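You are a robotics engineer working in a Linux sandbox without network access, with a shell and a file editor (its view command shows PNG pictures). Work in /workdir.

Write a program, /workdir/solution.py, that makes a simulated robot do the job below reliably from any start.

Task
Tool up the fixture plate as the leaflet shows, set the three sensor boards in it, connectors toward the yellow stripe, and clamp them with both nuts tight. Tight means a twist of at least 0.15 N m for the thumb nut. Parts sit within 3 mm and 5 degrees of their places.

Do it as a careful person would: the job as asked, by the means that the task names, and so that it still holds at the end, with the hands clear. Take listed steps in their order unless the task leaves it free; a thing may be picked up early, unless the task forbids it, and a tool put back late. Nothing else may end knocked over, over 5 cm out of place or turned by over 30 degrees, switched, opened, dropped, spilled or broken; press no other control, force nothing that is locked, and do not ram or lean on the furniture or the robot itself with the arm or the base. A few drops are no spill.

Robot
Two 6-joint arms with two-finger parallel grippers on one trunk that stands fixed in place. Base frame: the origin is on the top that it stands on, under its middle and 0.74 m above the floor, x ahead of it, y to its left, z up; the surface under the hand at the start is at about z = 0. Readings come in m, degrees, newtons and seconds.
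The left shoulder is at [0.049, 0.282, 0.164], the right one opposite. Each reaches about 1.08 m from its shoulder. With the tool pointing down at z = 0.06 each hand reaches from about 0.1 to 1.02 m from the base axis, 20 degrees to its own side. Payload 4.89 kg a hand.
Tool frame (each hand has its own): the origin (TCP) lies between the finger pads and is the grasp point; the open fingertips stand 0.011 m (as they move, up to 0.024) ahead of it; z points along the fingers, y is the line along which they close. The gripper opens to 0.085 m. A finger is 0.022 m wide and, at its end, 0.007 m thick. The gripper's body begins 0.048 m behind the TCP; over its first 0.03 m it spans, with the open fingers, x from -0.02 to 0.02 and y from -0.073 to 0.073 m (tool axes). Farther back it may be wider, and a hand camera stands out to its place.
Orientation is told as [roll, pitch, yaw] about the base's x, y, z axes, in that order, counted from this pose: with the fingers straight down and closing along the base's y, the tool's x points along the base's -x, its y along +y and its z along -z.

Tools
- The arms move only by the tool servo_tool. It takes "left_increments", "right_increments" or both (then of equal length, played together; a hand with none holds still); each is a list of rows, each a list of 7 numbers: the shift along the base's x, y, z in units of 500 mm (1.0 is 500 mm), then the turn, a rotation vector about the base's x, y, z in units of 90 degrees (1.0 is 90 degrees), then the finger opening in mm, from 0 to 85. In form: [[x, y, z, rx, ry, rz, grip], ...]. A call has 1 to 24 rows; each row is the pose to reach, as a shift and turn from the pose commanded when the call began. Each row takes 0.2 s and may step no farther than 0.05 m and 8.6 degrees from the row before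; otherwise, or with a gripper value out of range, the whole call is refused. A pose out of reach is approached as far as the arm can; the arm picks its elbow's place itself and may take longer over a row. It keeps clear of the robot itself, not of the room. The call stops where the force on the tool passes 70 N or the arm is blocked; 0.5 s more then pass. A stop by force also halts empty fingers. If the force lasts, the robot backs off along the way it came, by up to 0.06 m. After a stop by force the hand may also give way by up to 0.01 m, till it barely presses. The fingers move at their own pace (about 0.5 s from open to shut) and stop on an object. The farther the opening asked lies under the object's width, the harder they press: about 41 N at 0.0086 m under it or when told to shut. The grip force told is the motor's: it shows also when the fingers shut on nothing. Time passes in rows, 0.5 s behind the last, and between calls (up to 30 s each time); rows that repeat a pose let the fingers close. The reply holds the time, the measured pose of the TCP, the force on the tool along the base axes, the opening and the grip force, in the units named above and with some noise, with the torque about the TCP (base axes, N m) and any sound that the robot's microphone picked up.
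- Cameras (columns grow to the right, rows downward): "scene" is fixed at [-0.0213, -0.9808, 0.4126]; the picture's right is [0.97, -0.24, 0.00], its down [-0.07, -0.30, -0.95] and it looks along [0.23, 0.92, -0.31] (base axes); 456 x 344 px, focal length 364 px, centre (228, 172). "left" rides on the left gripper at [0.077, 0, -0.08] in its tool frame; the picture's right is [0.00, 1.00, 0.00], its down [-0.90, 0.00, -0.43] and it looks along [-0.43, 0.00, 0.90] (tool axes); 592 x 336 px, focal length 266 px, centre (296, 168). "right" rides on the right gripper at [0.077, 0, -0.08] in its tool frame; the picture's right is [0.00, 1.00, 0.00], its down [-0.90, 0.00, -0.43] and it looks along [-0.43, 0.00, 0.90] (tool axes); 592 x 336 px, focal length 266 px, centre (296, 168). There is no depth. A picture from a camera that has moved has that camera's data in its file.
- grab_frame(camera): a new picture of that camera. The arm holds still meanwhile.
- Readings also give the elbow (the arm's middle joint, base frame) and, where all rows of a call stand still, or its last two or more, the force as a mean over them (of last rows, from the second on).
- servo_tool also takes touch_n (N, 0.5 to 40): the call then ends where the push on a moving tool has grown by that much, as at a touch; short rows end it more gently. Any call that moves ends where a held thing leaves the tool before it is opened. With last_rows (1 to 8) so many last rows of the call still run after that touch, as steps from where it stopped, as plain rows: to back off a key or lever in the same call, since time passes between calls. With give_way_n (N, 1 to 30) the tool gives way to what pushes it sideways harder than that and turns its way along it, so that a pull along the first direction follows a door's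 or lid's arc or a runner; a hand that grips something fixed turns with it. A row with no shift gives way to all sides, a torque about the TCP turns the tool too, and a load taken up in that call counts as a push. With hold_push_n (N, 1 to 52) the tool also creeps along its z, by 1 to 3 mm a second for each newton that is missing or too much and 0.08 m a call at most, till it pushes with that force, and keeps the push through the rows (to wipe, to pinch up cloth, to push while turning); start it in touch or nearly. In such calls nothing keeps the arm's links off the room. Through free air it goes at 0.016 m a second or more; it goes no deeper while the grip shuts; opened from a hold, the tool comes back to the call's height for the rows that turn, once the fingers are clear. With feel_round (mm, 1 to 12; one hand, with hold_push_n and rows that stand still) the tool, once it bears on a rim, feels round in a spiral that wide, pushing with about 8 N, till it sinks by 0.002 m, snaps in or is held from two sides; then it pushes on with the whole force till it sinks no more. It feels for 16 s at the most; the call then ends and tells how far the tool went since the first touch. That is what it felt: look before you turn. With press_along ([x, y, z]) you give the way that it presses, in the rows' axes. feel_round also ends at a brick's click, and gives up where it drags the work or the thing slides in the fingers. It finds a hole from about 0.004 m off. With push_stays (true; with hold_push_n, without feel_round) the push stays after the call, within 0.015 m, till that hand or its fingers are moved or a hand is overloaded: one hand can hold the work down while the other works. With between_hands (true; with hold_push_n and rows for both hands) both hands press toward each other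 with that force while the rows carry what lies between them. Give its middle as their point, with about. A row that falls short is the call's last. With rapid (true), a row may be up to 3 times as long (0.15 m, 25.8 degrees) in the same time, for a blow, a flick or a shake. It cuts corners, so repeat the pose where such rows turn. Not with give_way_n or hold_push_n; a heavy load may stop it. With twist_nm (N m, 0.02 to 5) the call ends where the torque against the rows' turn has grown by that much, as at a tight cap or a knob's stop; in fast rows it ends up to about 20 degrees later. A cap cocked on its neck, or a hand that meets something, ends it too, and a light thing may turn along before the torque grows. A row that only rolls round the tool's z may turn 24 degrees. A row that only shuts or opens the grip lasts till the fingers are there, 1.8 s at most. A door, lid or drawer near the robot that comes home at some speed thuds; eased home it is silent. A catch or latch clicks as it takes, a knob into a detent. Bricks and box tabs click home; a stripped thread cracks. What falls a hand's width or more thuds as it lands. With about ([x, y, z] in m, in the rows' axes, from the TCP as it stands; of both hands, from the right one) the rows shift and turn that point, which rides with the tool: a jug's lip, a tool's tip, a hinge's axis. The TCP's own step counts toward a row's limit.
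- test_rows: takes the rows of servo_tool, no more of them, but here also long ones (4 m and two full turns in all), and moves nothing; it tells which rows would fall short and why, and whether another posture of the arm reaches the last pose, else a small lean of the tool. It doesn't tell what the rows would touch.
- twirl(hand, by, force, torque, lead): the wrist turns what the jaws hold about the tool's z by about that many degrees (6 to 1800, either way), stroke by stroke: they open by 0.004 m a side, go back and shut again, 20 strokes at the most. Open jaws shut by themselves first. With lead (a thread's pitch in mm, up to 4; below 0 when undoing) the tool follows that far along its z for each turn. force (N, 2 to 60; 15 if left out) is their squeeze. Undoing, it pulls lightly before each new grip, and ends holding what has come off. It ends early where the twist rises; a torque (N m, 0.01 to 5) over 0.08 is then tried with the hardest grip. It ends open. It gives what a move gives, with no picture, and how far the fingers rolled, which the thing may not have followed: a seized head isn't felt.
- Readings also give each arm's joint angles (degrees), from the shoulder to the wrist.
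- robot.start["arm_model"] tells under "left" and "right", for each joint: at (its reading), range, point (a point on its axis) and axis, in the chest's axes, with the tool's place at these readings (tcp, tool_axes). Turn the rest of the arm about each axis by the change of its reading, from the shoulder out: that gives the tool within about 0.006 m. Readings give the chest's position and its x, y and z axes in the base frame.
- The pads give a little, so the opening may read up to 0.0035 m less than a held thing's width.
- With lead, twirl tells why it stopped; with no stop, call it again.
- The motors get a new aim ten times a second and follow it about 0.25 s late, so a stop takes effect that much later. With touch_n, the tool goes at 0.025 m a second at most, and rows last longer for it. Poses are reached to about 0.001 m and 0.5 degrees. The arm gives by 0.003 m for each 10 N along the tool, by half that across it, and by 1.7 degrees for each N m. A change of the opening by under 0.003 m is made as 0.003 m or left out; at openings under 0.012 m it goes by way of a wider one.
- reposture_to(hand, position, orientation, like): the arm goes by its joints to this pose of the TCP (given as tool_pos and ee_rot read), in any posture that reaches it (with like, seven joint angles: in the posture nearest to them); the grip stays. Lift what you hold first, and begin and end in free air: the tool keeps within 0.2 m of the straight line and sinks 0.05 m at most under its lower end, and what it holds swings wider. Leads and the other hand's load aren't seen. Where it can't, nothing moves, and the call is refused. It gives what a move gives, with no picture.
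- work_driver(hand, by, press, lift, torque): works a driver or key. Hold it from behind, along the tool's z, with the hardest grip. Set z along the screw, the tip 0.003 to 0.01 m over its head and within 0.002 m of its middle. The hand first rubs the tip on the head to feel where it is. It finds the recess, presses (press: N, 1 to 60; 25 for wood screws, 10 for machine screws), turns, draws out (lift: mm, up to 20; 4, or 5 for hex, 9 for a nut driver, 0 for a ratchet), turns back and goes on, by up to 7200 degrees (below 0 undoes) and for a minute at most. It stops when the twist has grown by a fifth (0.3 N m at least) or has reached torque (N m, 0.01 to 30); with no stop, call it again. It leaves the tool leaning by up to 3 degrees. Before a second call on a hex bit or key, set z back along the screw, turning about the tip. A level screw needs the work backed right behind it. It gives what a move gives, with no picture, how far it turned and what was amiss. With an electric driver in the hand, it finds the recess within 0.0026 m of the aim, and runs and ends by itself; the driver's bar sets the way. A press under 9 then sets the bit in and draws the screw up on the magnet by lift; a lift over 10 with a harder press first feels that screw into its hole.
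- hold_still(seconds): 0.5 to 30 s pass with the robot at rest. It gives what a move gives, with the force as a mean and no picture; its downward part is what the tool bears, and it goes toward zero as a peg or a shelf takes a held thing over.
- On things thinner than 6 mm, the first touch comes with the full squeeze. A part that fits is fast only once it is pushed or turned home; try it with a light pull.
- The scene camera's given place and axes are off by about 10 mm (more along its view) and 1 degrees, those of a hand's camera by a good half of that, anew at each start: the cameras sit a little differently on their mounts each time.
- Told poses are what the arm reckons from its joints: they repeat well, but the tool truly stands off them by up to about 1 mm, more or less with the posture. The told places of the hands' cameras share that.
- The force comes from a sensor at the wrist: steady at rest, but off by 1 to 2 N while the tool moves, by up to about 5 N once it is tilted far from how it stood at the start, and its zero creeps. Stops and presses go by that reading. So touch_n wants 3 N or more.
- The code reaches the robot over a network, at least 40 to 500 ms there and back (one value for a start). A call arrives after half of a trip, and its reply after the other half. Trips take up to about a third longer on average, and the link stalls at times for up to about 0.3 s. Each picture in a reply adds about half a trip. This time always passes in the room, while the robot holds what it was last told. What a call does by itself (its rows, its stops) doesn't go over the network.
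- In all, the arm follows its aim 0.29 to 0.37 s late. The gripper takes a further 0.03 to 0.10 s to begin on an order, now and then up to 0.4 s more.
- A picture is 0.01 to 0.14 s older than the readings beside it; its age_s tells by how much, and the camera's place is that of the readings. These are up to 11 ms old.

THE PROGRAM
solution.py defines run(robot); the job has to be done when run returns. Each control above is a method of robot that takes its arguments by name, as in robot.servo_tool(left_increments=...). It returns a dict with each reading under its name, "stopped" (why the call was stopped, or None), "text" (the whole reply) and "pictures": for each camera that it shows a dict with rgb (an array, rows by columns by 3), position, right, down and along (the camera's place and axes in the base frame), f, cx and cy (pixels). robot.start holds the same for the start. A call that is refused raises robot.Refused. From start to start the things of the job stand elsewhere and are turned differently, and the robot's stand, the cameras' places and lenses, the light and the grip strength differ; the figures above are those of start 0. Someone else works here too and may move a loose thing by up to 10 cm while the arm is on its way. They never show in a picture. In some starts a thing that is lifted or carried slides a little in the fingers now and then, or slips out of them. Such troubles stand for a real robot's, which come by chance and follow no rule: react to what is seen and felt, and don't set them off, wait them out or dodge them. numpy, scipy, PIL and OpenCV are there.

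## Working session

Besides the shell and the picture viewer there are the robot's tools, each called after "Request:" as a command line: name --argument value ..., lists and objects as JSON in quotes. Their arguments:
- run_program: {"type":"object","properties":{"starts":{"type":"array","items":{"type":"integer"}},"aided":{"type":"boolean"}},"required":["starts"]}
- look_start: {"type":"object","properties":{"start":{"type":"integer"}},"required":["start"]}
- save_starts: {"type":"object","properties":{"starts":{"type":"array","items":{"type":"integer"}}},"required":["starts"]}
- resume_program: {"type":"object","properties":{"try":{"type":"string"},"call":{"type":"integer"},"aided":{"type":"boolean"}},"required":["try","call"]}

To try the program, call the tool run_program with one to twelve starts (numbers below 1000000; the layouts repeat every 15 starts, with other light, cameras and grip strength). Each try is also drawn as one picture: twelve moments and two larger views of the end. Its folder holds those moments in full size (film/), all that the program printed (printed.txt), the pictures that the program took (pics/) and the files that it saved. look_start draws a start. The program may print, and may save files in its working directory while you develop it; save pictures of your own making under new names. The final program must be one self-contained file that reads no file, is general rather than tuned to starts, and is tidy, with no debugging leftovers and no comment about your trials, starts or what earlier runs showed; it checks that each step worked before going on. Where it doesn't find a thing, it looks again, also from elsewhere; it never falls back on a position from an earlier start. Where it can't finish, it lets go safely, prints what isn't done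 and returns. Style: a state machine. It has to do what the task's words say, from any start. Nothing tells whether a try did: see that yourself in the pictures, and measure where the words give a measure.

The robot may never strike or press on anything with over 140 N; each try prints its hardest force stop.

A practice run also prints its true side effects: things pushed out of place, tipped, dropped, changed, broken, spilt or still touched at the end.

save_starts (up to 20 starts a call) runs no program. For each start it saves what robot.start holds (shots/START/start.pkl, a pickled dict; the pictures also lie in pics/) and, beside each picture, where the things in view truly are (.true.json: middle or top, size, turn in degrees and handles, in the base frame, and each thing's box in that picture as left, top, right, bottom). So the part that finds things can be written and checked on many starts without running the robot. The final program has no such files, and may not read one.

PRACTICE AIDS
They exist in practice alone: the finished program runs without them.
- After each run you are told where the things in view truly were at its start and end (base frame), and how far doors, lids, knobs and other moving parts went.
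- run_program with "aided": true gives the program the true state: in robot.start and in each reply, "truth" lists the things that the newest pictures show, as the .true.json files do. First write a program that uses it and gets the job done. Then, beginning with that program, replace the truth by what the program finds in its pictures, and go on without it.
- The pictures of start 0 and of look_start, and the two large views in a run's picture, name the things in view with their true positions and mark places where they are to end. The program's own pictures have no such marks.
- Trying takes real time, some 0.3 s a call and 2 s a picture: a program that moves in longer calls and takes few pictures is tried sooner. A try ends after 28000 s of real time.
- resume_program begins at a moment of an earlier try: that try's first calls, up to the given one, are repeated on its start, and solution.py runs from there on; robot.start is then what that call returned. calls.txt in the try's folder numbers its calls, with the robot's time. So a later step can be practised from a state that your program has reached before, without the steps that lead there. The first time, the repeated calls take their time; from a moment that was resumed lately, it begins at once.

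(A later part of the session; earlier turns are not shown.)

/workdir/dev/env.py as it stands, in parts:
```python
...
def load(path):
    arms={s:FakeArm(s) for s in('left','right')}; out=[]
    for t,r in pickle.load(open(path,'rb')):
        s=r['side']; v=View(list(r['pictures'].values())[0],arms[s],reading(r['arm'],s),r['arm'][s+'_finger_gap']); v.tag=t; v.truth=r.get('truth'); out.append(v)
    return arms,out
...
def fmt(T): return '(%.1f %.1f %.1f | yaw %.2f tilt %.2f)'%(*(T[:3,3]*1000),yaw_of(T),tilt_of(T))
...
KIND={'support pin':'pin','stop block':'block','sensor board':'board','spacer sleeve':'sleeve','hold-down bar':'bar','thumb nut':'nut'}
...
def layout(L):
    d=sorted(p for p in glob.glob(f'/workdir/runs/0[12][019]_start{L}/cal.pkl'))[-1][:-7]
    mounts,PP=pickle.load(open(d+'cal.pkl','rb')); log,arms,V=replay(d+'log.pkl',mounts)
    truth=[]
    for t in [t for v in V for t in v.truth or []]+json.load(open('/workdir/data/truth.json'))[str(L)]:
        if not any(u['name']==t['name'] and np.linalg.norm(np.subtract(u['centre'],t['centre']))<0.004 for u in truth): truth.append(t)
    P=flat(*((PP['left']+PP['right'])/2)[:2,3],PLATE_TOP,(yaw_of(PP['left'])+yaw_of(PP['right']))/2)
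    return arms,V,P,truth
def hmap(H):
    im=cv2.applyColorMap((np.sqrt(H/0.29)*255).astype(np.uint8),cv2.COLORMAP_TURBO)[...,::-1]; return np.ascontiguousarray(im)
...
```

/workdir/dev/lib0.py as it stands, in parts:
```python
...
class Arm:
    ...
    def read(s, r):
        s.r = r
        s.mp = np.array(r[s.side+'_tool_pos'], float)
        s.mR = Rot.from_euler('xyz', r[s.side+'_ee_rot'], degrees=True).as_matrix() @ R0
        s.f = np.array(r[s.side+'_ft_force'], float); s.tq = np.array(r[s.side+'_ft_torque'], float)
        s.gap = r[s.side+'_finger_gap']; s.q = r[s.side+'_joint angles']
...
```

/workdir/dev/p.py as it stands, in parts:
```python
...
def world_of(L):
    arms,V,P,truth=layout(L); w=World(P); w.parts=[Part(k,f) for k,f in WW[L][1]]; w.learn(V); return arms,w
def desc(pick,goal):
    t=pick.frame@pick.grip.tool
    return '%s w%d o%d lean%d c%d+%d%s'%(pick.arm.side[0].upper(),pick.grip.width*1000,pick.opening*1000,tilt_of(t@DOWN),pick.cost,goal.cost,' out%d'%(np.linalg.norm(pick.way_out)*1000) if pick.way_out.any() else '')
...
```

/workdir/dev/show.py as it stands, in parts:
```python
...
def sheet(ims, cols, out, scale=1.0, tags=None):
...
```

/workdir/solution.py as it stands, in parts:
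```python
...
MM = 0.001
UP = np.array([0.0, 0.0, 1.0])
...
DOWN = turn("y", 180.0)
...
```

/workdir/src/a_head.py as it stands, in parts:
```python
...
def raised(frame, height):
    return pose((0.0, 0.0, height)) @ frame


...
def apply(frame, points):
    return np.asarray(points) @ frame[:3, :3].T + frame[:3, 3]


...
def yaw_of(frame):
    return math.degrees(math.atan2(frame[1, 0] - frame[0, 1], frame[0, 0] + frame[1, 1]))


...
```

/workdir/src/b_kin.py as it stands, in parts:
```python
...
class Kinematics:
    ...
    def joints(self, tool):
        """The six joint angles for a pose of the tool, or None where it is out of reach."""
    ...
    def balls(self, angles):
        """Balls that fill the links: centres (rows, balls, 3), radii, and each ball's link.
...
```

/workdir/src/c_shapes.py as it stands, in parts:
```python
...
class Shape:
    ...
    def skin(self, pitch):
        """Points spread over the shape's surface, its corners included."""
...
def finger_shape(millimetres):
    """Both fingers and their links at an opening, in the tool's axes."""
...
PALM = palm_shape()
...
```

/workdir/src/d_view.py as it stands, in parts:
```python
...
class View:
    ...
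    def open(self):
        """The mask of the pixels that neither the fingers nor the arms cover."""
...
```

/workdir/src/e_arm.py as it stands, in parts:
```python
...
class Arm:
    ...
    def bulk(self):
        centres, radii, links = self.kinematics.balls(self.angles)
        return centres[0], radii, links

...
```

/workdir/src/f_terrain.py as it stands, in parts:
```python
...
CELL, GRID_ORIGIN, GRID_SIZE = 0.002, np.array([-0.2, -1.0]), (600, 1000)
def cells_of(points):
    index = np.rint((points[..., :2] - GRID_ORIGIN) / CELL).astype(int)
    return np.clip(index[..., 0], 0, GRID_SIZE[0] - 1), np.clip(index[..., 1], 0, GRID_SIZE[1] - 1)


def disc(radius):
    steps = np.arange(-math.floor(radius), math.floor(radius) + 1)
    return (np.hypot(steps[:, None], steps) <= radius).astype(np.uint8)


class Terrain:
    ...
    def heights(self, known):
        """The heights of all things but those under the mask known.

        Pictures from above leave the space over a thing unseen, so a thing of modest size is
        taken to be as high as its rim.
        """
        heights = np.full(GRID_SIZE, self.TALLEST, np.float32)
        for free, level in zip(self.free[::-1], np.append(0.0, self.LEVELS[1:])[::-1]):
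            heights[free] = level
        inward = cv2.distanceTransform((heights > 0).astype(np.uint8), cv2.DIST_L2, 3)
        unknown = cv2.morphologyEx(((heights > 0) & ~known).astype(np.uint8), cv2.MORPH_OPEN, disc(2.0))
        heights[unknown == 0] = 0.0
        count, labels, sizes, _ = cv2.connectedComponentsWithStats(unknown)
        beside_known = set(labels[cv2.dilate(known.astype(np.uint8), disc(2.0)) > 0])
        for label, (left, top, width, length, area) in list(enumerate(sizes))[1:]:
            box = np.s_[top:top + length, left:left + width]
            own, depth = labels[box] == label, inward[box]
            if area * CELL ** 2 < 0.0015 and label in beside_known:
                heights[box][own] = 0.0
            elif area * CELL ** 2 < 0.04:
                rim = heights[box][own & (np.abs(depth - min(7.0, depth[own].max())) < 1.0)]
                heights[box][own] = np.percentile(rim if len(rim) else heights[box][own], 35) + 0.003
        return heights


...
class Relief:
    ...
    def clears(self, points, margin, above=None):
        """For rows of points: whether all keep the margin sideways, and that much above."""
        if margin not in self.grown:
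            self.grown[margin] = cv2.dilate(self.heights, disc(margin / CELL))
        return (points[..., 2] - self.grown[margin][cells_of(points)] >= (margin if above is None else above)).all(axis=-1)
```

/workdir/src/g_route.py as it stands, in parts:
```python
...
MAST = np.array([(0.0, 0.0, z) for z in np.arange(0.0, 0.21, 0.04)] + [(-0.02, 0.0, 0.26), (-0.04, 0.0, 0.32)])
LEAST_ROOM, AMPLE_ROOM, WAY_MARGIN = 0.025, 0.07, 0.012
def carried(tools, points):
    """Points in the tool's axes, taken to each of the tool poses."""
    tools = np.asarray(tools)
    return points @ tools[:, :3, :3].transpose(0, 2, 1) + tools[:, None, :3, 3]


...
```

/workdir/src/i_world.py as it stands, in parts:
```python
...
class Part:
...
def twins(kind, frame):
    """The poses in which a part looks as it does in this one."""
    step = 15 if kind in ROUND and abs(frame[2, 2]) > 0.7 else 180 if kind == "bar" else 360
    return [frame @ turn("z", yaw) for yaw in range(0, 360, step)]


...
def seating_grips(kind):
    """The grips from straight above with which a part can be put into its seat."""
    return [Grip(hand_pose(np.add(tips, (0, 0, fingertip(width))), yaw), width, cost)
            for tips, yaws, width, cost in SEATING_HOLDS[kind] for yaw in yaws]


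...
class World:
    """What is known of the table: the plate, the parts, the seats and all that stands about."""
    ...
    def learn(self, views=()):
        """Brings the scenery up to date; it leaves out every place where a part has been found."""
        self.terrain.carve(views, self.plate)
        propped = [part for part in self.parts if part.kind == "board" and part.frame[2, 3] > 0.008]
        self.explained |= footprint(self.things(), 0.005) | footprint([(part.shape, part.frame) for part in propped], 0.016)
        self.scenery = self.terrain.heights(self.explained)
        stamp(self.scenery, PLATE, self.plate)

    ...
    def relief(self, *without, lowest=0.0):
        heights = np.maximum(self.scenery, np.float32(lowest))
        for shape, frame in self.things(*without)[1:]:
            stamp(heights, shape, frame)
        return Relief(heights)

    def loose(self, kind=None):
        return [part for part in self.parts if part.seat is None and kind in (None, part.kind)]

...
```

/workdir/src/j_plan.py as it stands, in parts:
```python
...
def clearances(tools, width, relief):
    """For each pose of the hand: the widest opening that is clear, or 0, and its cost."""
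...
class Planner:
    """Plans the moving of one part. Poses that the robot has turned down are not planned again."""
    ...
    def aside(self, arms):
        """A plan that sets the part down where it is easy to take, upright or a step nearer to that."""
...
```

```bash
cd /workdir && cat dev/env.py dev/build.sh dev/rec.py dev/x6.py dev/mock.py dev/show.py; cat dev/xc.py
```

```text
import pickle, sys, glob, json, time
sys.path.insert(0,'/workdir/dev')
from show import sheet
for _f in sorted(glob.glob('/workdir/src/[a-y]_*.py')): exec(compile(open(_f).read(),_f,'exec'))
np.set_printoptions(precision=4,suppress=True,linewidth=200)
NOMINAL=pose((0.077,0,-0.08),Rotation.from_euler('xyz',[-25.5,0,90],degrees=True).as_matrix())
class FakeArm:
    def __init__(s,side): s.side=side; s.mount=NOMINAL.copy(); s.table_colour=np.float32([100,140,170])
def reading(a,s): return pose(a[s+'_tool_pos'],Rotation.from_euler('xyz',a[s+'_ee_rot'],degrees=True).as_matrix())@DOWN
def load(path):
    arms={s:FakeArm(s) for s in('left','right')}; out=[]
    for t,r in pickle.load(open(path,'rb')):
        s=r['side']; v=View(list(r['pictures'].values())[0],arms[s],reading(r['arm'],s),r['arm'][s+'_finger_gap']); v.tag=t; v.truth=r.get('truth'); out.append(v)
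    return arms,out
def draw(view,shape,frame,scale=5,size=None,others=(),width=2.5):
    m=Matches(view,shape,frame,width,others); px=view.project(apply(frame,m.edges[:,:3]))[0]
    allp=view.project(apply(frame,shape.skin(1)))[0]
    c=(allp.min(0)+allp.max(0))/2; h=(allp.max(0)-allp.min(0))/2+8 if size is None else np.array(size)/2
    o=c-h; W=(2*h*scale).astype(int)
    im=cv2.warpAffine(view.rgb,np.array([[scale,0,-o[0]*scale],[0,scale,-o[1]*scale]],float),tuple(W),flags=cv2.INTER_CUBIC)
    for p,f,s in zip(px,m.found,m.strength):
        cv2.circle(im,tuple(((p-o)*scale).round().astype(int)),1,(0,255,0),-1)
        if s>3: cv2.circle(im,tuple(((f-o)*scale).round().astype(int)),1,(255,0,255),-1)
    return im
def fmt(T): return '(%.1f %.1f %.1f | yaw %.2f tilt %.2f)'%(*(T[:3,3]*1000),yaw_of(T),tilt_of(T))
def loadlog(run,mounts=None):
    path=sorted(glob.glob(f'/workdir/runs/{run}*/log.pkl'))[0] if not str(run).endswith('.pkl') else run
    log=pickle.load(open(path,'rb')); arms={s:FakeArm(s) for s in('left','right')}; V=[]; last=log[0][2]
    if mounts:
        for s in arms: arms[s].mount=mounts[s]
    for i,(n,kw,r) in enumerate(log):
        if 'left_tool_pos' in r: last=r
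        if n=='grab_frame' and kw['camera'] in arms:
            s=kw['camera']; v=View(r['pictures'][s],arms[s],reading(last,s),last[s+'_finger_gap']); v.call=i; v.truth=r.get('truth'); v.reply=last; V.append(v)
    return log,arms,V
M0=pickle.load(open('/workdir/data/mount0.pkl','rb'))
KIND={'support pin':'pin','stop block':'block','sensor board':'board','spacer sleeve':'sleeve','hold-down bar':'bar','thumb nut':'nut'}
class Replay:
    class Refused(Exception): pass
    def __init__(s,start): s.start=start
def replay(path,mounts=None,upto=None):
    log=pickle.load(open(path,'rb')); rb=Replay(log[0][2]); arms={s:Arm(rb,s) for s in('left','right')}
    arms['left'].other,arms['right'].other=arms['right'],arms['left']; V=[]
    for s in arms:
        if mounts: arms[s].mount=mounts[s]
    last=log[0][2]
    for i,(n,kw,r) in enumerate(log[:upto]):
        if 'left_tool_pos' in r:
            last=r
            for a in arms.values(): a.note(r)
        if n=='grab_frame' and kw['camera'] in arms:
            rb.grab_frame=lambda camera,r=r: r
            v=arms[kw['camera']].look(); v.call=i; v.truth=r.get('truth'); v.reply=last; V.append(v)
    return log,arms,V
def layout(L):
    d=sorted(p for p in glob.glob(f'/workdir/runs/0[12][019]_start{L}/cal.pkl'))[-1][:-7]
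    mounts,PP=pickle.load(open(d+'cal.pkl','rb')); log,arms,V=replay(d+'log.pkl',mounts)
    truth=[]
    for t in [t for v in V for t in v.truth or []]+json.load(open('/workdir/data/truth.json'))[str(L)]:
        if not any(u['name']==t['name'] and np.linalg.norm(np.subtract(u['centre'],t['centre']))<0.004 for u in truth): truth.append(t)
    P=flat(*((PP['left']+PP['right'])/2)[:2,3],PLATE_TOP,(yaw_of(PP['left'])+yaw_of(PP['right']))/2)
    return arms,V,P,truth
def hmap(H):
    im=cv2.applyColorMap((np.sqrt(H/0.29)*255).astype(np.uint8),cv2.COLORMAP_TURBO)[...,::-1]; return np.ascontiguousarray(im)
def terr(kind,T,u):
    c=apply(T,[0,0,u['size'][2]/2 if kind!='board' else 0.0063]); d=(c-np.array(u['centre']))*1000
    return d, 0 if kind in ROUND else wrap(yaw_of(T)-u['yaw']-90,180 if kind=='bar' else 360), tilt_of(T)-u['tilt']
#!/bin/bash
# usage: build.sh [tail.py]   (default: src/z_main.py + recorder); build.sh final
cd /workdir
if [ "$1" = final ]; then cat src/[a-z]_*.py > solution.py
elif [ -n "$1" ]; then cat src/[a-y]_*.py $1 dev/rec.py > solution.py
else cat src/[a-z]_*.py dev/hooks.py dev/rec.py > solution.py; fi
python3 -m py_compile solution.py && wc -l solution.py

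import pickle as _pk, traceback as _tb
class _Rec:
    def __init__(s, robot):
        s._r=robot; s.start=robot.start; s.Refused=robot.Refused; s.log=[('start',{},robot.start)]
    def __getattr__(s, name):
        f=getattr(s._r,name)
        def call(**kw):
            try: r=f(**kw)
            except s.Refused as e:
                s.log.append((name,kw,{'refused':str(e)})); print('REFUSED',name,e); raise
            s.log.append((name,kw,r)); return r
        return call
_run=run
def run(robot):
    rec=_Rec(robot)
    try: _run(rec)
    finally: _pk.dump(rec.log,open('log.pkl','wb'))
np.set_printoptions(precision=2,suppress=True,linewidth=200)
import pickle,time
def fmt(T): return '(%.1f %.1f %.1f | yaw %.2f tilt %.2f)'%(*(T[:3,3]*1000),yaw_of(T),tilt_of(T))
def find_plate(views):
    best=None
    for view in views:
        mask=cv2.morphologyEx(view.colours["yellow"].astype(np.uint8),cv2.MORPH_CLOSE,disc(2))
        for contour in cv2.findContours(mask,cv2.RETR_EXTERNAL,cv2.CHAIN_APPROX_NONE)[0]:
            if len(contour)<100: continue
            middle,sides,angle=cv2.minAreaRect(view.on_level(contour[:,0],PLATE_TOP)[:,:2].astype(np.float32)*1000)
            if not (195<max(sides)<240 and 10<min(sides)<30): continue
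            for yaw in (angle+(90 if sides[0]>sides[1] else 0)+k for k in (0,180)):
                start=flat(middle[0]*MM,middle[1]*MM,PLATE_TOP,yaw)@flat(-0.0785,0)
                fit=Fit(PLATE,slide(view,PLATE,start,6)[1],[view],spread(10*MM,0.5,3.0),(8,6,4,3,2))
                if fit.support>0.6 and (best is None or fit.count>best.count): best=fit
    return None if best is None else flat(*best.frame[:2,3],PLATE_TOP,yaw_of(best.frame))
def station(arm,x,y,z,yaw,pitch): return arm.viewing((x,y*arm.sign,z),0.0,yaw*arm.sign,pitch)
def run(robot):
    L,R=Arm(robot,'left'),Arm(robot,'right'); L.other,R.other=R,L
    blind=Relief(Terrain().heights()); views=[]
    for a in (L,R):
        print(travel(a,station(a,0.20,0.80,0.48,60,25),blind),end=' '); views.append(a.look())
    for a,st in ((L,[(0.52,0.58,0.5,0,25),(0.61,0.33,0.45,0,22),(0.50,0.28,0.48,0,25),(0.50,0.0,0.5,0,25),(0.22,-0.1,0.44,0,40),(0.28,0.28,0.48,0,25),(0.33,0.60,0.48,0,25)]),
                 (R,[(0.52,0.58,0.5,0,25),(0.61,0.33,0.45,0,22),(0.50,0.28,0.48,0,25),(0.28,0.0,0.46,0,25),(0.22,-0.1,0.44,0,40),(0.28,0.28,0.48,0,25),(0.33,0.60,0.48,0,25)])):
        for s in st: print(travel(a,station(a,*s),blind),end=' '); views.append(a.look())
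        print(travel(a,station(a,0.20,0.80,0.48,60,25),blind))
    P=find_plate(views); print('plate',fmt(P)); T=Terrain()
    for v in views: T.carve(v,P)
    H=T.heights()
    for a in (L,R): cv2.circle(H,tuple(int(c) for c in cells_of(a.kinematics.base*[1,-a.sign,1]))[::-1],100,0,-1)
    rel=Relief(H); PP={}
    for a in (L,R):
        vs=[]
        for dist,yaw,pitch in ((0.30,0,20),(0.24,0,-5),(0.26,-80,0),(0.26,-150,15),(0.26,-80,25),(0.26,70,10)):
            ok=travel(a,a.viewing(P[:3,3],dist,yaw*a.sign,pitch),rel); print(ok,end=' ')
            if ok: vs.append(a.look())
        PP[a.side]=calibrate(a,vs,P); print(a.side,fmt(PP[a.side]),a.mount[:3,3]*1000,travel(a,station(a,0.20,0.80,0.48,60,25),rel))
    pickle.dump(({'left':L.mount,'right':R.mount},PP),open('cal.pkl','wb'))
# kinematic mock of the robot, serving nearest stored pictures (only for smoke tests)
import pickle, numpy as np
from scipy.spatial.transform import Rotation
class Mock:
    class Refused(Exception): pass
    def __init__(s,ns,L=0):
        s.ns=ns; s.start=pickle.load(open(f'/workdir/shots/{L}/start.pkl','rb')); s.state=dict(s.start); s.n=0
        s.K={k:ns['Kinematics'](s.start,k) for k in('left','right')}
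        s.T={k:ns['pose'](s.start[k+'_tool_pos'],Rotation.from_euler('xyz',s.start[k+'_ee_rot'],degrees=True).as_matrix())@ns['DOWN'] for k in s.K}
    def test_rows(s,**kw): return {'text':''}
    def servo_tool(s,**kw):
        s.n+=1
        for k in s.K:
            if k+'_increments' in kw:
                R=np.array(kw[k+'_increments']); d=np.diff(np.vstack([np.zeros(7),R]),axis=0)
                assert len(R)<=24 and np.linalg.norm(d[:,:3],axis=1).max()<=0.1 and np.linalg.norm(d[:,3:6],axis=1).max()*90<=8.6,d
                T=s.T[k]=s.ns['nudged'](s.T[k],R[-1,:6]*([.5]*3+[np.pi/2]*3)); s.state[k+'_tool_pos']=T[:3,3]; s.state[k+'_ee_rot']=Rotation.from_matrix((T@s.ns['DOWN'].T)[:3,:3]).as_euler('xyz',degrees=True)
                s.state[k+'_joint angles']=np.insert(s.K[k].joints(T),2,0); s.state[k+'_finger_gap']=R[-1,6]/1000
        return dict(s.state,stopped=None)
    def grab_frame(s,camera): return {'pictures':{camera:s.start['pictures'][camera]}}
import pickle, numpy as np, cv2, sys
from PIL import Image
def sheet(ims, cols, out, scale=1.0, tags=None):
    ims=[np.ascontiguousarray(i).copy() for i in ims]
    if scale!=1: ims=[cv2.resize(i,None,fx=scale,fy=scale,interpolation=cv2.INTER_CUBIC if scale>1 else cv2.INTER_AREA) for i in ims]
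    h=max(i.shape[0] for i in ims); w=max(i.shape[1] for i in ims)
    rows=(len(ims)+cols-1)//cols
    a=np.zeros((rows*h,cols*w,3),np.uint8)
    for k,i in enumerate(ims):
        if i.ndim==2: i=np.dstack([i]*3)
        if tags: cv2.putText(i,str(tags[k]),(3,13),0,0.45,(255,0,255),1)
        a[k//cols*h:k//cols*h+i.shape[0],k%cols*w:k%cols*w+i.shape[1]]=i
    Image.fromarray(a).save(out)
if __name__=='__main__':
    log=pickle.load(open(sys.argv[1]+'/log.pkl','rb'))
    if len(sys.argv)>4: log=[log[int(i)] for i in sys.argv[4].split(',')]
    sheet([list(r['pictures'].values())[0]['rgb'] for t,r in log],int(sys.argv[2]),'dev/a.png',float(sys.argv[3]),[t for t,r in log])
np.set_printoptions(precision=2,suppress=True,linewidth=200)
import pickle
def fmt(T): return '(%.1f %.1f %.1f | yaw %.2f tilt %.2f)'%(*(T[:3,3]*1000),yaw_of(T),tilt_of(T))
def err(a,T): d=difference(a.tool,T); return np.r_[d[:3]*1000,np.degrees(d[3:])].round(2)
NOMINAL=pose((0.077,0,-0.08),Rotation.from_euler('xyz',[-25.5,0,90],degrees=True).as_matrix())
def setup(robot):
    L,R=Arm(robot,'left'),Arm(robot,'right')
    L.mount=nudged(NOMINAL,np.r_[np.array([-1.41,1.13,7.92])*MM,np.radians([-0.05,0.24,0.15])])
    R.mount=nudged(NOMINAL,np.r_[np.array([-1.5,1.2,0.28])*MM,np.radians([0.25,0.09,0.42])])
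    L.plate=flat(0.3042,-0.0401,0.042); R.plate=flat(0.3049,-0.040,0.042)
    return L,R
def park(a): a.move(raised(a.tool,max(0,0.2-a.tool[2,3]))); a.move(hand_pose((0.35,0.55*a.sign,0.3)))
def over(a,T,h=0.14):
    if a.tool[2,3]<h-0.002: a.move(raised(a.tool,h-a.tool[2,3]))
    a.move(raised(T,h-T[2,3]))
def precise(a,T,n=8,tol=0.3*MM):
    for k in range(n):
        if np.linalg.norm(difference(a.tool,T)[:2])<tol and angle_between(a.tool,T)<0.3: break
        a.move(T)
    return k
def inhand(a,kind,held,dev=None):
    v=a.look(); f=Fit(SHAPES[kind],a.tool@held,[v],spread((2*MM,2*MM,0.3*MM),0.3,3) if dev is None else dev,(5,3,2))
    return f
def locate(a,kind,T,yaw=0,dev=None):
    a.move(raised(a.tool,max(0,0.16-a.tool[2,3]))); 
    W=a.aimed(T[:3,3],0.24 if kind!='bar' else 0.33,yaw,0); a.move(W,rest=1); v=a.look()
    tr=[t for t in (a.robot.log[-1][2].get('truth') or []) if kind in t['name']]
    if tr:
        t=min(tr,key=lambda t:np.linalg.norm(np.array(t['centre'][:2])-T[:2,3])); T=T.copy(); T[:2,3]=t['centre'][:2]
    f=Fit(SHAPES[kind],T,[v],spread((3*MM,3*MM,0.05*MM),0.05,3 if kind in('block','board','bar') else 0.01)); print(kind,'at',fmt(f.frame),round(f.support,2)); return f.frame
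def take(a,kind,T,G,opening,close=0.0):
    a.grip(opening); over(a,T@G); a.move(raised(T@G,0.02)); precise(a,raised(T@G,0.02),3); a.move(T@G,stride=0.004,touch_n=8); a.look(); a.grip(close); print(' gap',a.gap,a.squeeze,a.force,a.stopped)
    held=inverse(a.tool)@T; a.move(raised(a.tool,0.06)); f=inhand(a,kind,held); h=inverse(a.tool)@f.frame
    print(' held',fmt(held),'seen',fmt(h),round(f.support,2),difference(h,held)[3:]*57.3,a.force); return held,h
def trial(a,T,offs,depth,force=10):
    for dx,dy,dw in offs:
        U=pose((dx*MM,dy*MM,0))@T; U[:3,:3]=turn('z',dw)[:3,:3]@U[:3,:3]
        a.move(raised(U,depth+0.003)); n=precise(a,raised(U,depth+0.003),3); e=err(a,T)
        a.move(raised(a.tool,-depth-0.008),stride=0.002,touch_n=force)
        print('  ',dx,dy,dw,'before',e[[0,1,5]],'after',err(a,T)[[0,1,2,5]],a.force,a.stopped is not None,a.gap)
        if (dx,dy,dw)!=offs[-1]: a.move(raised(a.tool,T[2,3]+depth+0.003-a.tool[2,3]))
ARM_MODEL={'left': {'at': [4.71, -4.78, 0.0, 94.63, 89.56, 89.92, 4.85], 'range': [[-170.0, 170.0], [-95.0, 112.0], [0.0, 0.0], [2.0, 164.0], [-66.0, 273.0], [-170.0, 170.0], [-175.0, 175.0]], 'point': [[0.06, 0.42, 0.0], [0.0487, 0.2825, 0.0], [0.0487, 0.2825, 0.0], [0.0242, 0.4159, 0.4236], [0.4148, 0.3838, 0.4245], [0.4044, 0.2572, 0.4245], [0.5035, 0.2489, 0.324]], 'axis': [[0.0, 0.0, -1.0], [0.082, 0.9966, 0.0], [0.0, 0.0, 0.0], [0.082, 0.9966, 0.0], [-0.082, -0.9966, 0.0], [0.9966, -0.082, -0.0052], [0.0053, 0.001, 1.0]], 'slides': [False, False, False, False, False, False, False], 'tcp': [0.5028, 0.2487, 0.182], 'tool_axes': [[-1.0, -0.0026, 0.0053], [-0.0026, 1.0, -0.001], [-0.0053, -0.001, -1.0]]}, 'right': {'at': [15.18, 5.75, 0.0, 81.28, 87.04, 90.0, 15.18], 'range': [[-170.0, 170.0], [-95.0, 112.0], [0.0, 0.0], [2.0, 164.0],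 [-66.0, 273.0], [-170.0, 170.0], [-175.0, 175.0]], 'point': [[0.06, -0.42, 0.0], [0.0239, -0.2868, 0.0], [0.0239, -0.2868, 0.0], [0.0993, -0.4021, 0.4229], [0.4771, -0.2996, 0.4432], [0.4439, -0.177, 0.4432], [0.5404, -0.1508, 0.3432]], 'axis': [[0.0, 0.0, 1.0], [-0.2618, 0.9651, 0.0], [0.0, 0.0, 0.0], [-0.2618, 0.9651, 0.0], [0.2618, -0.9651, 0.0], [-0.9651, -0.2618, -0.0002], [0.0002, 0.0001, -1.0]], 'slides': [False, False, False, False, False, False, False], 'tcp': [0.5404, -0.1508, 0.2012], 'tool_axes': [[-1.0, 0.0001, -0.0002], [0.0001, 1.0, 0.0001], [0.0002, 0.0001, -1.0]]}}
_setup=setup
def setup(robot):
    if 'arm_model' not in robot.start:
        print('resumed',list(robot.start)); robot.start=dict(robot.start); robot.start['arm_model']=ARM_MODEL
    if 'left' not in robot.start['pictures']:
        robot.start['pictures']={s:robot.grab_frame(camera=s)['pictures'][s] for s in('left','right')}
    return _setup(robot)
```

View /workdir/start0/pics/000_scene.png

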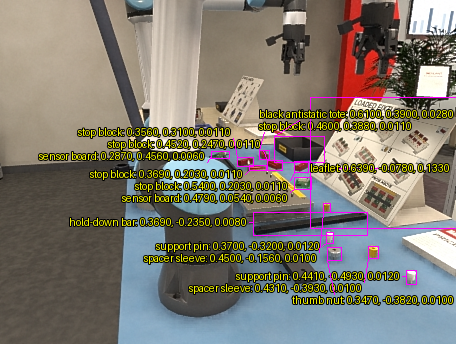

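```bash
cd /workdir && python3 - <<'E'
exec(open('/workdir/dev/env.py').read())
WW=pickle.load(open('data/worlds.pkl','rb'))
ims=[]
for L in (3,4,10,0):
    arms,V,P,truth=layout(L); w=World(P); w.parts=[Part(k,f) for k,f in WW[L][1]]; w.learn(V)
    ims.append(hmap(w.relief().heights)[50:450,150:850])
    print(L,[(t['name'],np.round(t['centre'],3).tolist(),t['size']) for t in truth if t['name'] not in KIND])
sheet(ims,2,'dev/a.png',1.0)
E
```

```text
3 [('price list book', [0.56, -0.51, 0.008], [0.21, 0.148, 0.016]), ('spot lamp', [0.38, 0.872, 0.03], [0.022, 0.022, 0.047]), ('spot lamp', [0.38, 0.924, 0.03], [0.022, 0.022, 0.047]), ('price list book', [0.56, 0.77, 0.008], [0.21, 0.148, 0.016]), ('black antistatic tote', [0.56, 0.34, 0.028], [0.2, 0.14, 0.055]), ('leaflet', [0.579, -0.03, 0.133], [0.42, 0.193, 0.265]), ('board rest', [0.215, 0.23, 0.009], [0.24, 0.072, 0.018]), ('pin holder', [0.205, -0.435, 0.008], [0.13, 0.044, 0.016])]
4 [('price list book', [0.61, -0.56, 0.008], [0.21, 0.148, 0.016]), ('lamp frame', [0.305, 0.94, 0.006], [0.128, 0.128, 0.012]), ('board rest', [0.265, 0.162, 0.009], [0.24, 0.072, 0.018]), ('leaflet', [0.634, -0.14, 0.133], [0.42, 0.193, 0.265]), ('pin holder', [0.255, -0.485, 0.008], [0.13, 0.044, 0.016])]
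10 []
0 [('leaflet', [0.639, -0.078, 0.133], [0.42, 0.193, 0.265]), ('spot lamp', [0.43, 0.922, 0.03], [0.022, 0.022, 0.047]), ('spot lamp', [0.43, 0.974, 0.03], [0.022, 0.022, 0.047]), ('lamp frame', [0.305, 1.04, 0.006], [0.128, 0.128, 0.012]), ('black antistatic tote', [0.61, 0.39, 0.028], [0.2, 0.14, 0.055]), ('pin holder', [0.255, -0.385, 0.008], [0.13, 0.044, 0.016])]
```

View /workdir/dev/a.png

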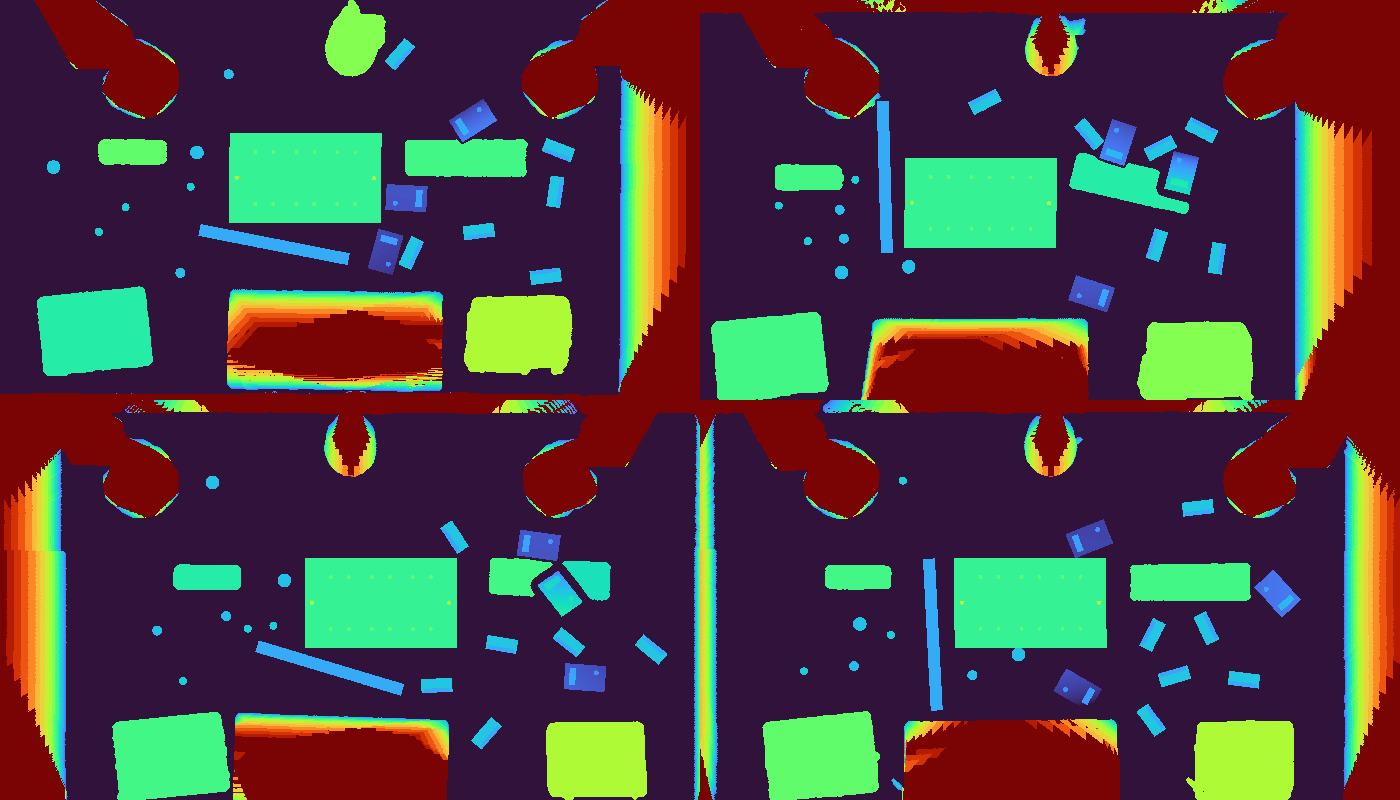

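```bash
cd /workdir && cat > /tmp/q.py <<'E'
exec(open('/workdir/dev/p.py').read().split('for L in map')[0])
def room_dbg(arm,tools,relief):
    angles=[arm.kinematics.joints(t) for t in tools]
    if any(q is None for q in angles): return 'IK'
    centres,radii,links=arm.kinematics.balls(angles)
    def gap(own, places, sizes):
        apart = np.linalg.norm(centres[:, own, None] - places[..., None, :, :], axis=-1)
        return (apart - radii[own, None] - sizes).min()
    wrist=(links==4)|(links==5)
    return relief.clears(centres[:, wrist] - 0.03 * UP, 0.04, 0.02).all(), np.round([gap(links >= 4, centres[:, links <= 2], radii[links <= 2]),gap(links == 7, centres[:, links == 3], radii[links == 3]) + 0.01,gap(links >= 2, *arm.other.bulk()[:2]) + 0.005,gap(links >= 3, MAST, 0.0),LEAST_ROOM + 0.004 * (158.0 - np.array(angles)[:, 2].max())],3)
for L,kind,xy in ((3,'block',(0.199,0.416)),(10,'board',(0.19,0.377)),(4,'bar',(0.253,-0.33)),(0,'board',(0.48,0.05)),(12,'board',(0.43,0.35))):
    arms,w=world_of(L); q=min(w.loose(kind),key=lambda p:np.linalg.norm(p.frame[:2,3]-xy)); pl=Planner(w,q,[])
    print(L,kind,fmt(q.frame))
    for g in seating_grips(kind):
        for fr in twins(kind,q.frame):
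            t=fr@g.tool; o,c=clearances([t],g.width,pl.relief)
            fing=[bool(pl.relief.clears(carried([t],finger_shape(round((g.width+2*p)/MM)).skin(0.004)),m,0.001)[0]) for p,m,_ in CLEARANCES]
            palm=pl.relief.clears(carried([t],PALM.skin(0.012)),0.012)[0]
            print('  w',g.width,'yaw %.0f'%yaw_of(t@DOWN),'open',o,fing,palm,[ (a.side,room_dbg(a,[t,raised(t,HOVER)],pl.relief)) for a in arms.values()])
E
python3 /tmp/q.py
```

```text
3 block (199.1 415.8 0.0 | yaw -21.20 tilt 0.01)
  w 0.06 yaw -21 open [0.] [False, False, False] False [('left', 'IK'), ('right', (np.True_, array([ 0.291,  0.207, -0.081,  0.048,  0.461])))]
  w 0.06 yaw 159 open [0.] [False, False, False] True [('left', 'IK'), ('right', (np.True_, array([ 0.291,  0.125, -0.081,  0.048,  0.461])))]
  w 0.026 yaw 69 open [0.034] [False, True, True] True [('left', 'IK'), ('right', (np.True_, array([ 0.291,  0.139, -0.082,  0.049,  0.462])))]
  w 0.026 yaw -111 open [0.034] [False, True, True] True [('left', 'IK'), ('right', 'IK')]
  w 0.026 yaw 69 open [0.] [False, False, False] True [('left', 'IK'), ('right', (np.True_, array([ 0.291,  0.139, -0.089,  0.057,  0.446])))]
  w 0.026 yaw -111 open [0.] [False, False, False] True [('left', 'IK'), ('right', 'IK')]
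  w 0.026 yaw 69 open [0.036] [True, True, True] True [('left', 'IK'), ('right', (np.True_, array([ 0.291,  0.139, -0.073,  0.041,  0.478])))]
  w 0.026 yaw -111 open [0.036] [True, True, True] True [('left', 'IK'), ('right', 'IK')]
10 board (189.7 376.5 1.0 | yaw -98.08 tilt 0.39)
  w 0.032 yaw -98 open [0.] [False, False, False] True [('left', 'IK'), ('right', (np.True_, array([ 0.292,  0.205, -0.057,  0.097,  0.392])))]
  w 0.032 yaw 82 open [0.] [False, False, False] True [('left', 'IK'), ('right', (np.True_, array([ 0.292,  0.129, -0.057,  0.097,  0.392])))]
4 bar (252.7 -331.5 -0.1 | yaw 91.59 tilt 0.02)
  w 0.022 yaw -178 open [0.03] [False, True, True] True [('left', (np.True_, array([ 0.292,  0.142, -0.05 ,  0.118,  0.374]))), ('right', 'IK')]
  w 0.022 yaw 2 open [0.] [False, False, False] True [('left', (np.True_, array([ 0.292,  0.191, -0.018,  0.124,  0.389]))), ('right', (np.False_, array([0.035, 0.127, 0.589, 0.262, 0.019])))]
  w 0.022 yaw 2 open [0.03] [False, True, True] True [('left', (np.True_, array([ 0.292,  0.194, -0.05 ,  0.118,  0.374]))), ('right', 'IK')]
  w 0.022 yaw -178 open [0.] [False, False, False] True [('left', (np.True_, array([ 0.292,  0.146, -0.003,  0.124,  0.389]))), ('right', (np.False_, array([0.035, 0.205, 0.589, 0.262, 0.019])))]
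0 board (478.8 54.2 -0.6 | yaw 60.16 tilt 1.80)
  w 0.032 yaw 60 open [0.] [False, False, False] False [('left', (np.True_, array([0.262, 0.204, 0.389, 0.316, 0.207]))), ('right', (np.False_, array([0.291, 0.122, 0.302, 0.269, 0.279])))]
  w 0.032 yaw -120 open [0.] [False, False, False] False [('left', (np.True_, array([0.262, 0.132, 0.443, 0.316, 0.207]))), ('right', (np.False_, array([0.291, 0.21 , 0.302, 0.269, 0.279])))]
12 board (427.9 353.8 -0.3 | yaw 80.97 tilt 0.51)
  w 0.032 yaw 81 open [0.] [False, False, False] True [('left', (np.True_, array([0.142, 0.192, 0.588, 0.335, 0.09 ]))), ('right', (np.True_, array([0.291, 0.12 , 0.09 , 0.138, 0.499])))]
  w 0.032 yaw -99 open [0.] [False, False, False] True [('left', (np.True_, array([0.142, 0.143, 0.588, 0.335, 0.09 ]))), ('right', (np.True_, array([0.291, 0.21 , 0.09 , 0.138, 0.499])))]
```

```bash
cd /workdir && cat > /tmp/r.py <<'E'
exec(open('/workdir/dev/p.py').read().split('for L in map')[0])
for L in (0,3,4,7,10,12):
    arms,w=world_of(L); T=w.terrain
    H=np.full(GRID_SIZE,0.29,np.float32)
    for free, level in zip(T.free[::-1], np.append(0.0, T.LEVELS[1:])[::-1]): H[free]=level
    inward=cv2.distanceTransform((H>0).astype(np.uint8),cv2.DIST_L2,3)
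    unknown=cv2.morphologyEx(((H>0)&~w.explained).astype(np.uint8),cv2.MORPH_OPEN,disc(2.0))
    n,lab,st,cen=cv2.connectedComponentsWithStats(unknown)
    for k in range(1,n):
        if 0.0015<st[k,4]*4e-6<0.1:
            own=lab==k; r=cv2.minAreaRect(np.argwhere(own).astype(np.float32))
            print(L,(cen[k][::-1]*CELL+GRID_ORIGIN).round(2),np.round(r[1])*2,[[int(1000*np.percentile(H[own&(np.abs(inward-d)<0.6)],p)) for p in (20,50)] for d in (1,2,3,4,5,7,9) if (own&(np.abs(inward-d)<0.6)).any()])
E
python3 /tmp/r.py
```

```text
0 [0.26 0.28] [240.  74.] [[7, 11], [15, 19], [19, 23], [23, 28], [28, 34], [34, 43], [43, 50]]
0 [ 0.25 -0.38] [132.  48.] [[11, 15], [19, 23], [23, 25], [28, 28], [28, 34], [34, 43], [43, 50]]
0 [ 0.61 -0.46] [164. 230.] [[7, 19], [15, 28], [19, 28], [28, 34], [28, 43], [43, 50], [50, 60]]
0 [0.62 0.39] [214. 164.] [[7, 60], [15, 75], [19, 75], [23, 75], [28, 75], [43, 90], [50, 110]]
3 [-0.02  0.01] [110. 144.] [[7, 15], [11, 34], [15, 50], [23, 60], [28, 75], [43, 90], [50, 110]]
3 [ 0.2  -0.44] [136.  50.] [[11, 15], [15, 19], [23, 28], [28, 34], [34, 43], [43, 50], [60, 75]]
3 [0.22 0.23] [244.  74.] [[7, 11], [11, 19], [19, 23], [19, 34], [23, 43], [28, 60], [28, 75]]
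3 [ 0.56 -0.51] [162. 220.] [[7, 15], [17, 19], [19, 23], [23, 28], [28, 28], [34, 34], [43, 43]]
3 [ 0.58 -0.03] [430. 200.] [[7, 15], [15, 23], [23, 34], [28, 43], [43, 50], [50, 60], [75, 90]]
3 [0.57 0.34] [216. 158.] [[11, 43], [19, 60], [28, 60], [34, 60], [50, 75], [60, 75], [75, 75]]
4 [0.27 0.14] [244.  76.] [[7, 11], [11, 23], [19, 34], [22, 43], [28, 43], [34, 43], [34, 50]]
4 [ 0.25 -0.48] [136.  52.] [[11, 15], [19, 23], [22, 23], [23, 28], [28, 34], [34, 43], [43, 50]]
4 [ 0.61 -0.56] [164. 224.] [[11, 15], [15, 23], [19, 28], [23, 34], [23, 34], [28, 50], [34, 60]]
4 [0.62 0.29] [232. 160.] [[7, 15], [19, 28], [23, 34], [28, 43], [43, 50], [52, 60], [60, 75]]
7 [0.26 0.36] [ 78. 168.] [[7, 11], [15, 15], [19, 19], [19, 23], [23, 28], [28, 34], [34, 43]]
7 [0.27 0.2 ] [74. 50.] [[7, 7], [11, 15], [15, 19], [15, 23], [19, 28], [23, 28], [28, 28]]
7 [ 0.25 -0.39] [132.  48.] [[11, 15], [19, 19], [23, 28], [23, 28], [28, 28], [34, 43], [43, 50]]
7 [ 0.61 -0.46] [162. 226.] [[7, 15], [15, 23], [19, 34], [23, 43], [28, 43], [43, 60], [50, 75]]
7 [0.62 0.39] [160. 208.] [[11, 60], [23, 60], [34, 75], [43, 75], [60, 75], [60, 75], [75, 75]]
10 [0.25 0.33] [124.  74.] [[7, 11], [11, 19], [15, 23], [21, 34], [23, 43], [29, 43], [34, 50]]
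10 [0.25 0.48] [96. 78.] [[7, 7], [11, 11], [11, 15], [15, 19], [15, 23], [19, 28], [23, 34]]
10 [ 0.25 -0.29] [134.  50.] [[11, 15], [19, 19], [19, 23], [23, 28], [28, 28], [34, 34], [43, 43]]
10 [ 0.61 -0.36] [162. 228.] [[7, 11], [15, 19], [19, 23], [23, 28], [28, 28], [34, 43], [43, 50]]
10 [0.62 0.49] [156. 200.] [[7, 60], [19, 75], [28, 75], [43, 75], [50, 75], [60, 75], [75, 90]]
12 [-0.14  0.  ] [250. 852.] [[11, 290], [23, 290], [28, 290], [34, 290], [43, 290], [75, 290], [130, 290]]
12 [ 0.2  -0.44] [136.  50.] [[11, 15], [15, 19], [23, 23], [28, 28], [34, 34], [43, 50], [50, 60]]
12 [0.22 0.23] [242.  76.] [[7, 11], [15, 19], [19, 23], [23, 34], [28, 43], [26, 50], [34, 75]]
12 [ 0.56 -0.51] [164. 222.] [[7, 15], [15, 19], [19, 28], [23, 34], [28, 43], [34, 60], [43, 75]]
12 [0.57 0.34] [216. 156.] [[11, 50], [19, 60], [28, 60], [34, 60], [45, 75], [60, 75], [75, 75]]
```

```bash
cd /workdir && python3 - <<'E'
import re
p='src/f_terrain.py'; s=open(p).read()
s=s.replace("rim = heights[box][own & (np.abs(depth - min(7.0, depth[own].max())) < 1.0)]","rim = heights[box][own & (np.abs(depth - np.clip(depth[own].max() / 5, 3.0, 7.0)) < 1.0)]")
open(p,'w').write(s)
E
cat >> /tmp/q.py <<'E'
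ims=[]
for L,kind,xy in ((3,'block',(0.199,0.416)),(10,'board',(0.19,0.377)),(4,'bar',(0.253,-0.33)),(0,'board',(0.48,0.05)),(12,'board',(0.43,0.35))):
    arms,w=world_of(L); q=min(w.loose(kind),key=lambda p:np.linalg.norm(p.frame[:2,3]-xy)); pl=Planner(w,q,[])
    r,c=cells_of(q.frame[:3,3]); im=hmap(w.relief().heights)
    g=seating_grips(kind)[0]; pts=apply(q.frame@g.tool,finger_shape(round(g.width*1000)+6).skin(0.004)); bad=pts[:,2]-cv2.dilate(pl.relief.heights,disc(1))[cells_of(pts)]<0.001
    im[cells_of(pts[bad])]=255; print(L,pts[bad][:,2].min() if bad.any() else None, pl.relief.heights[cells_of(pts[bad])].max() if bad.any() else None)
    ims.append(im[r-60:r+60,c-60:c+60])
    p=pl.aside(list(arms.values())); print(p and desc(*p[1:]))
sheet(ims,5,'dev/a.png',2.5)
E
python3 /tmp/q.py | tail -12
```

```text
  w 0.032 yaw 81 open [0.] [False, False, False] True [('left', (np.True_, array([0.142, 0.192, 0.588, 0.335, 0.09 ]))), ('right', (np.True_, array([0.291, 0.12 , 0.09 , 0.138, 0.499])))]
  w 0.032 yaw -99 open [0.] [False, False, False] True [('left', (np.True_, array([0.142, 0.143, 0.588, 0.335, 0.09 ]))), ('right', (np.True_, array([0.291, 0.21 , 0.09 , 0.138, 0.499])))]
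3 None None
None
10 0.023453260423986606 0.09
L w11 o20 lean30 c87+18
4 None None
None
0 0.04217169282027874 0.29
L w11 o20 lean13 c25+11
12 0.07532803827247922 0.078
L w11 o20 lean0 c14+22
```

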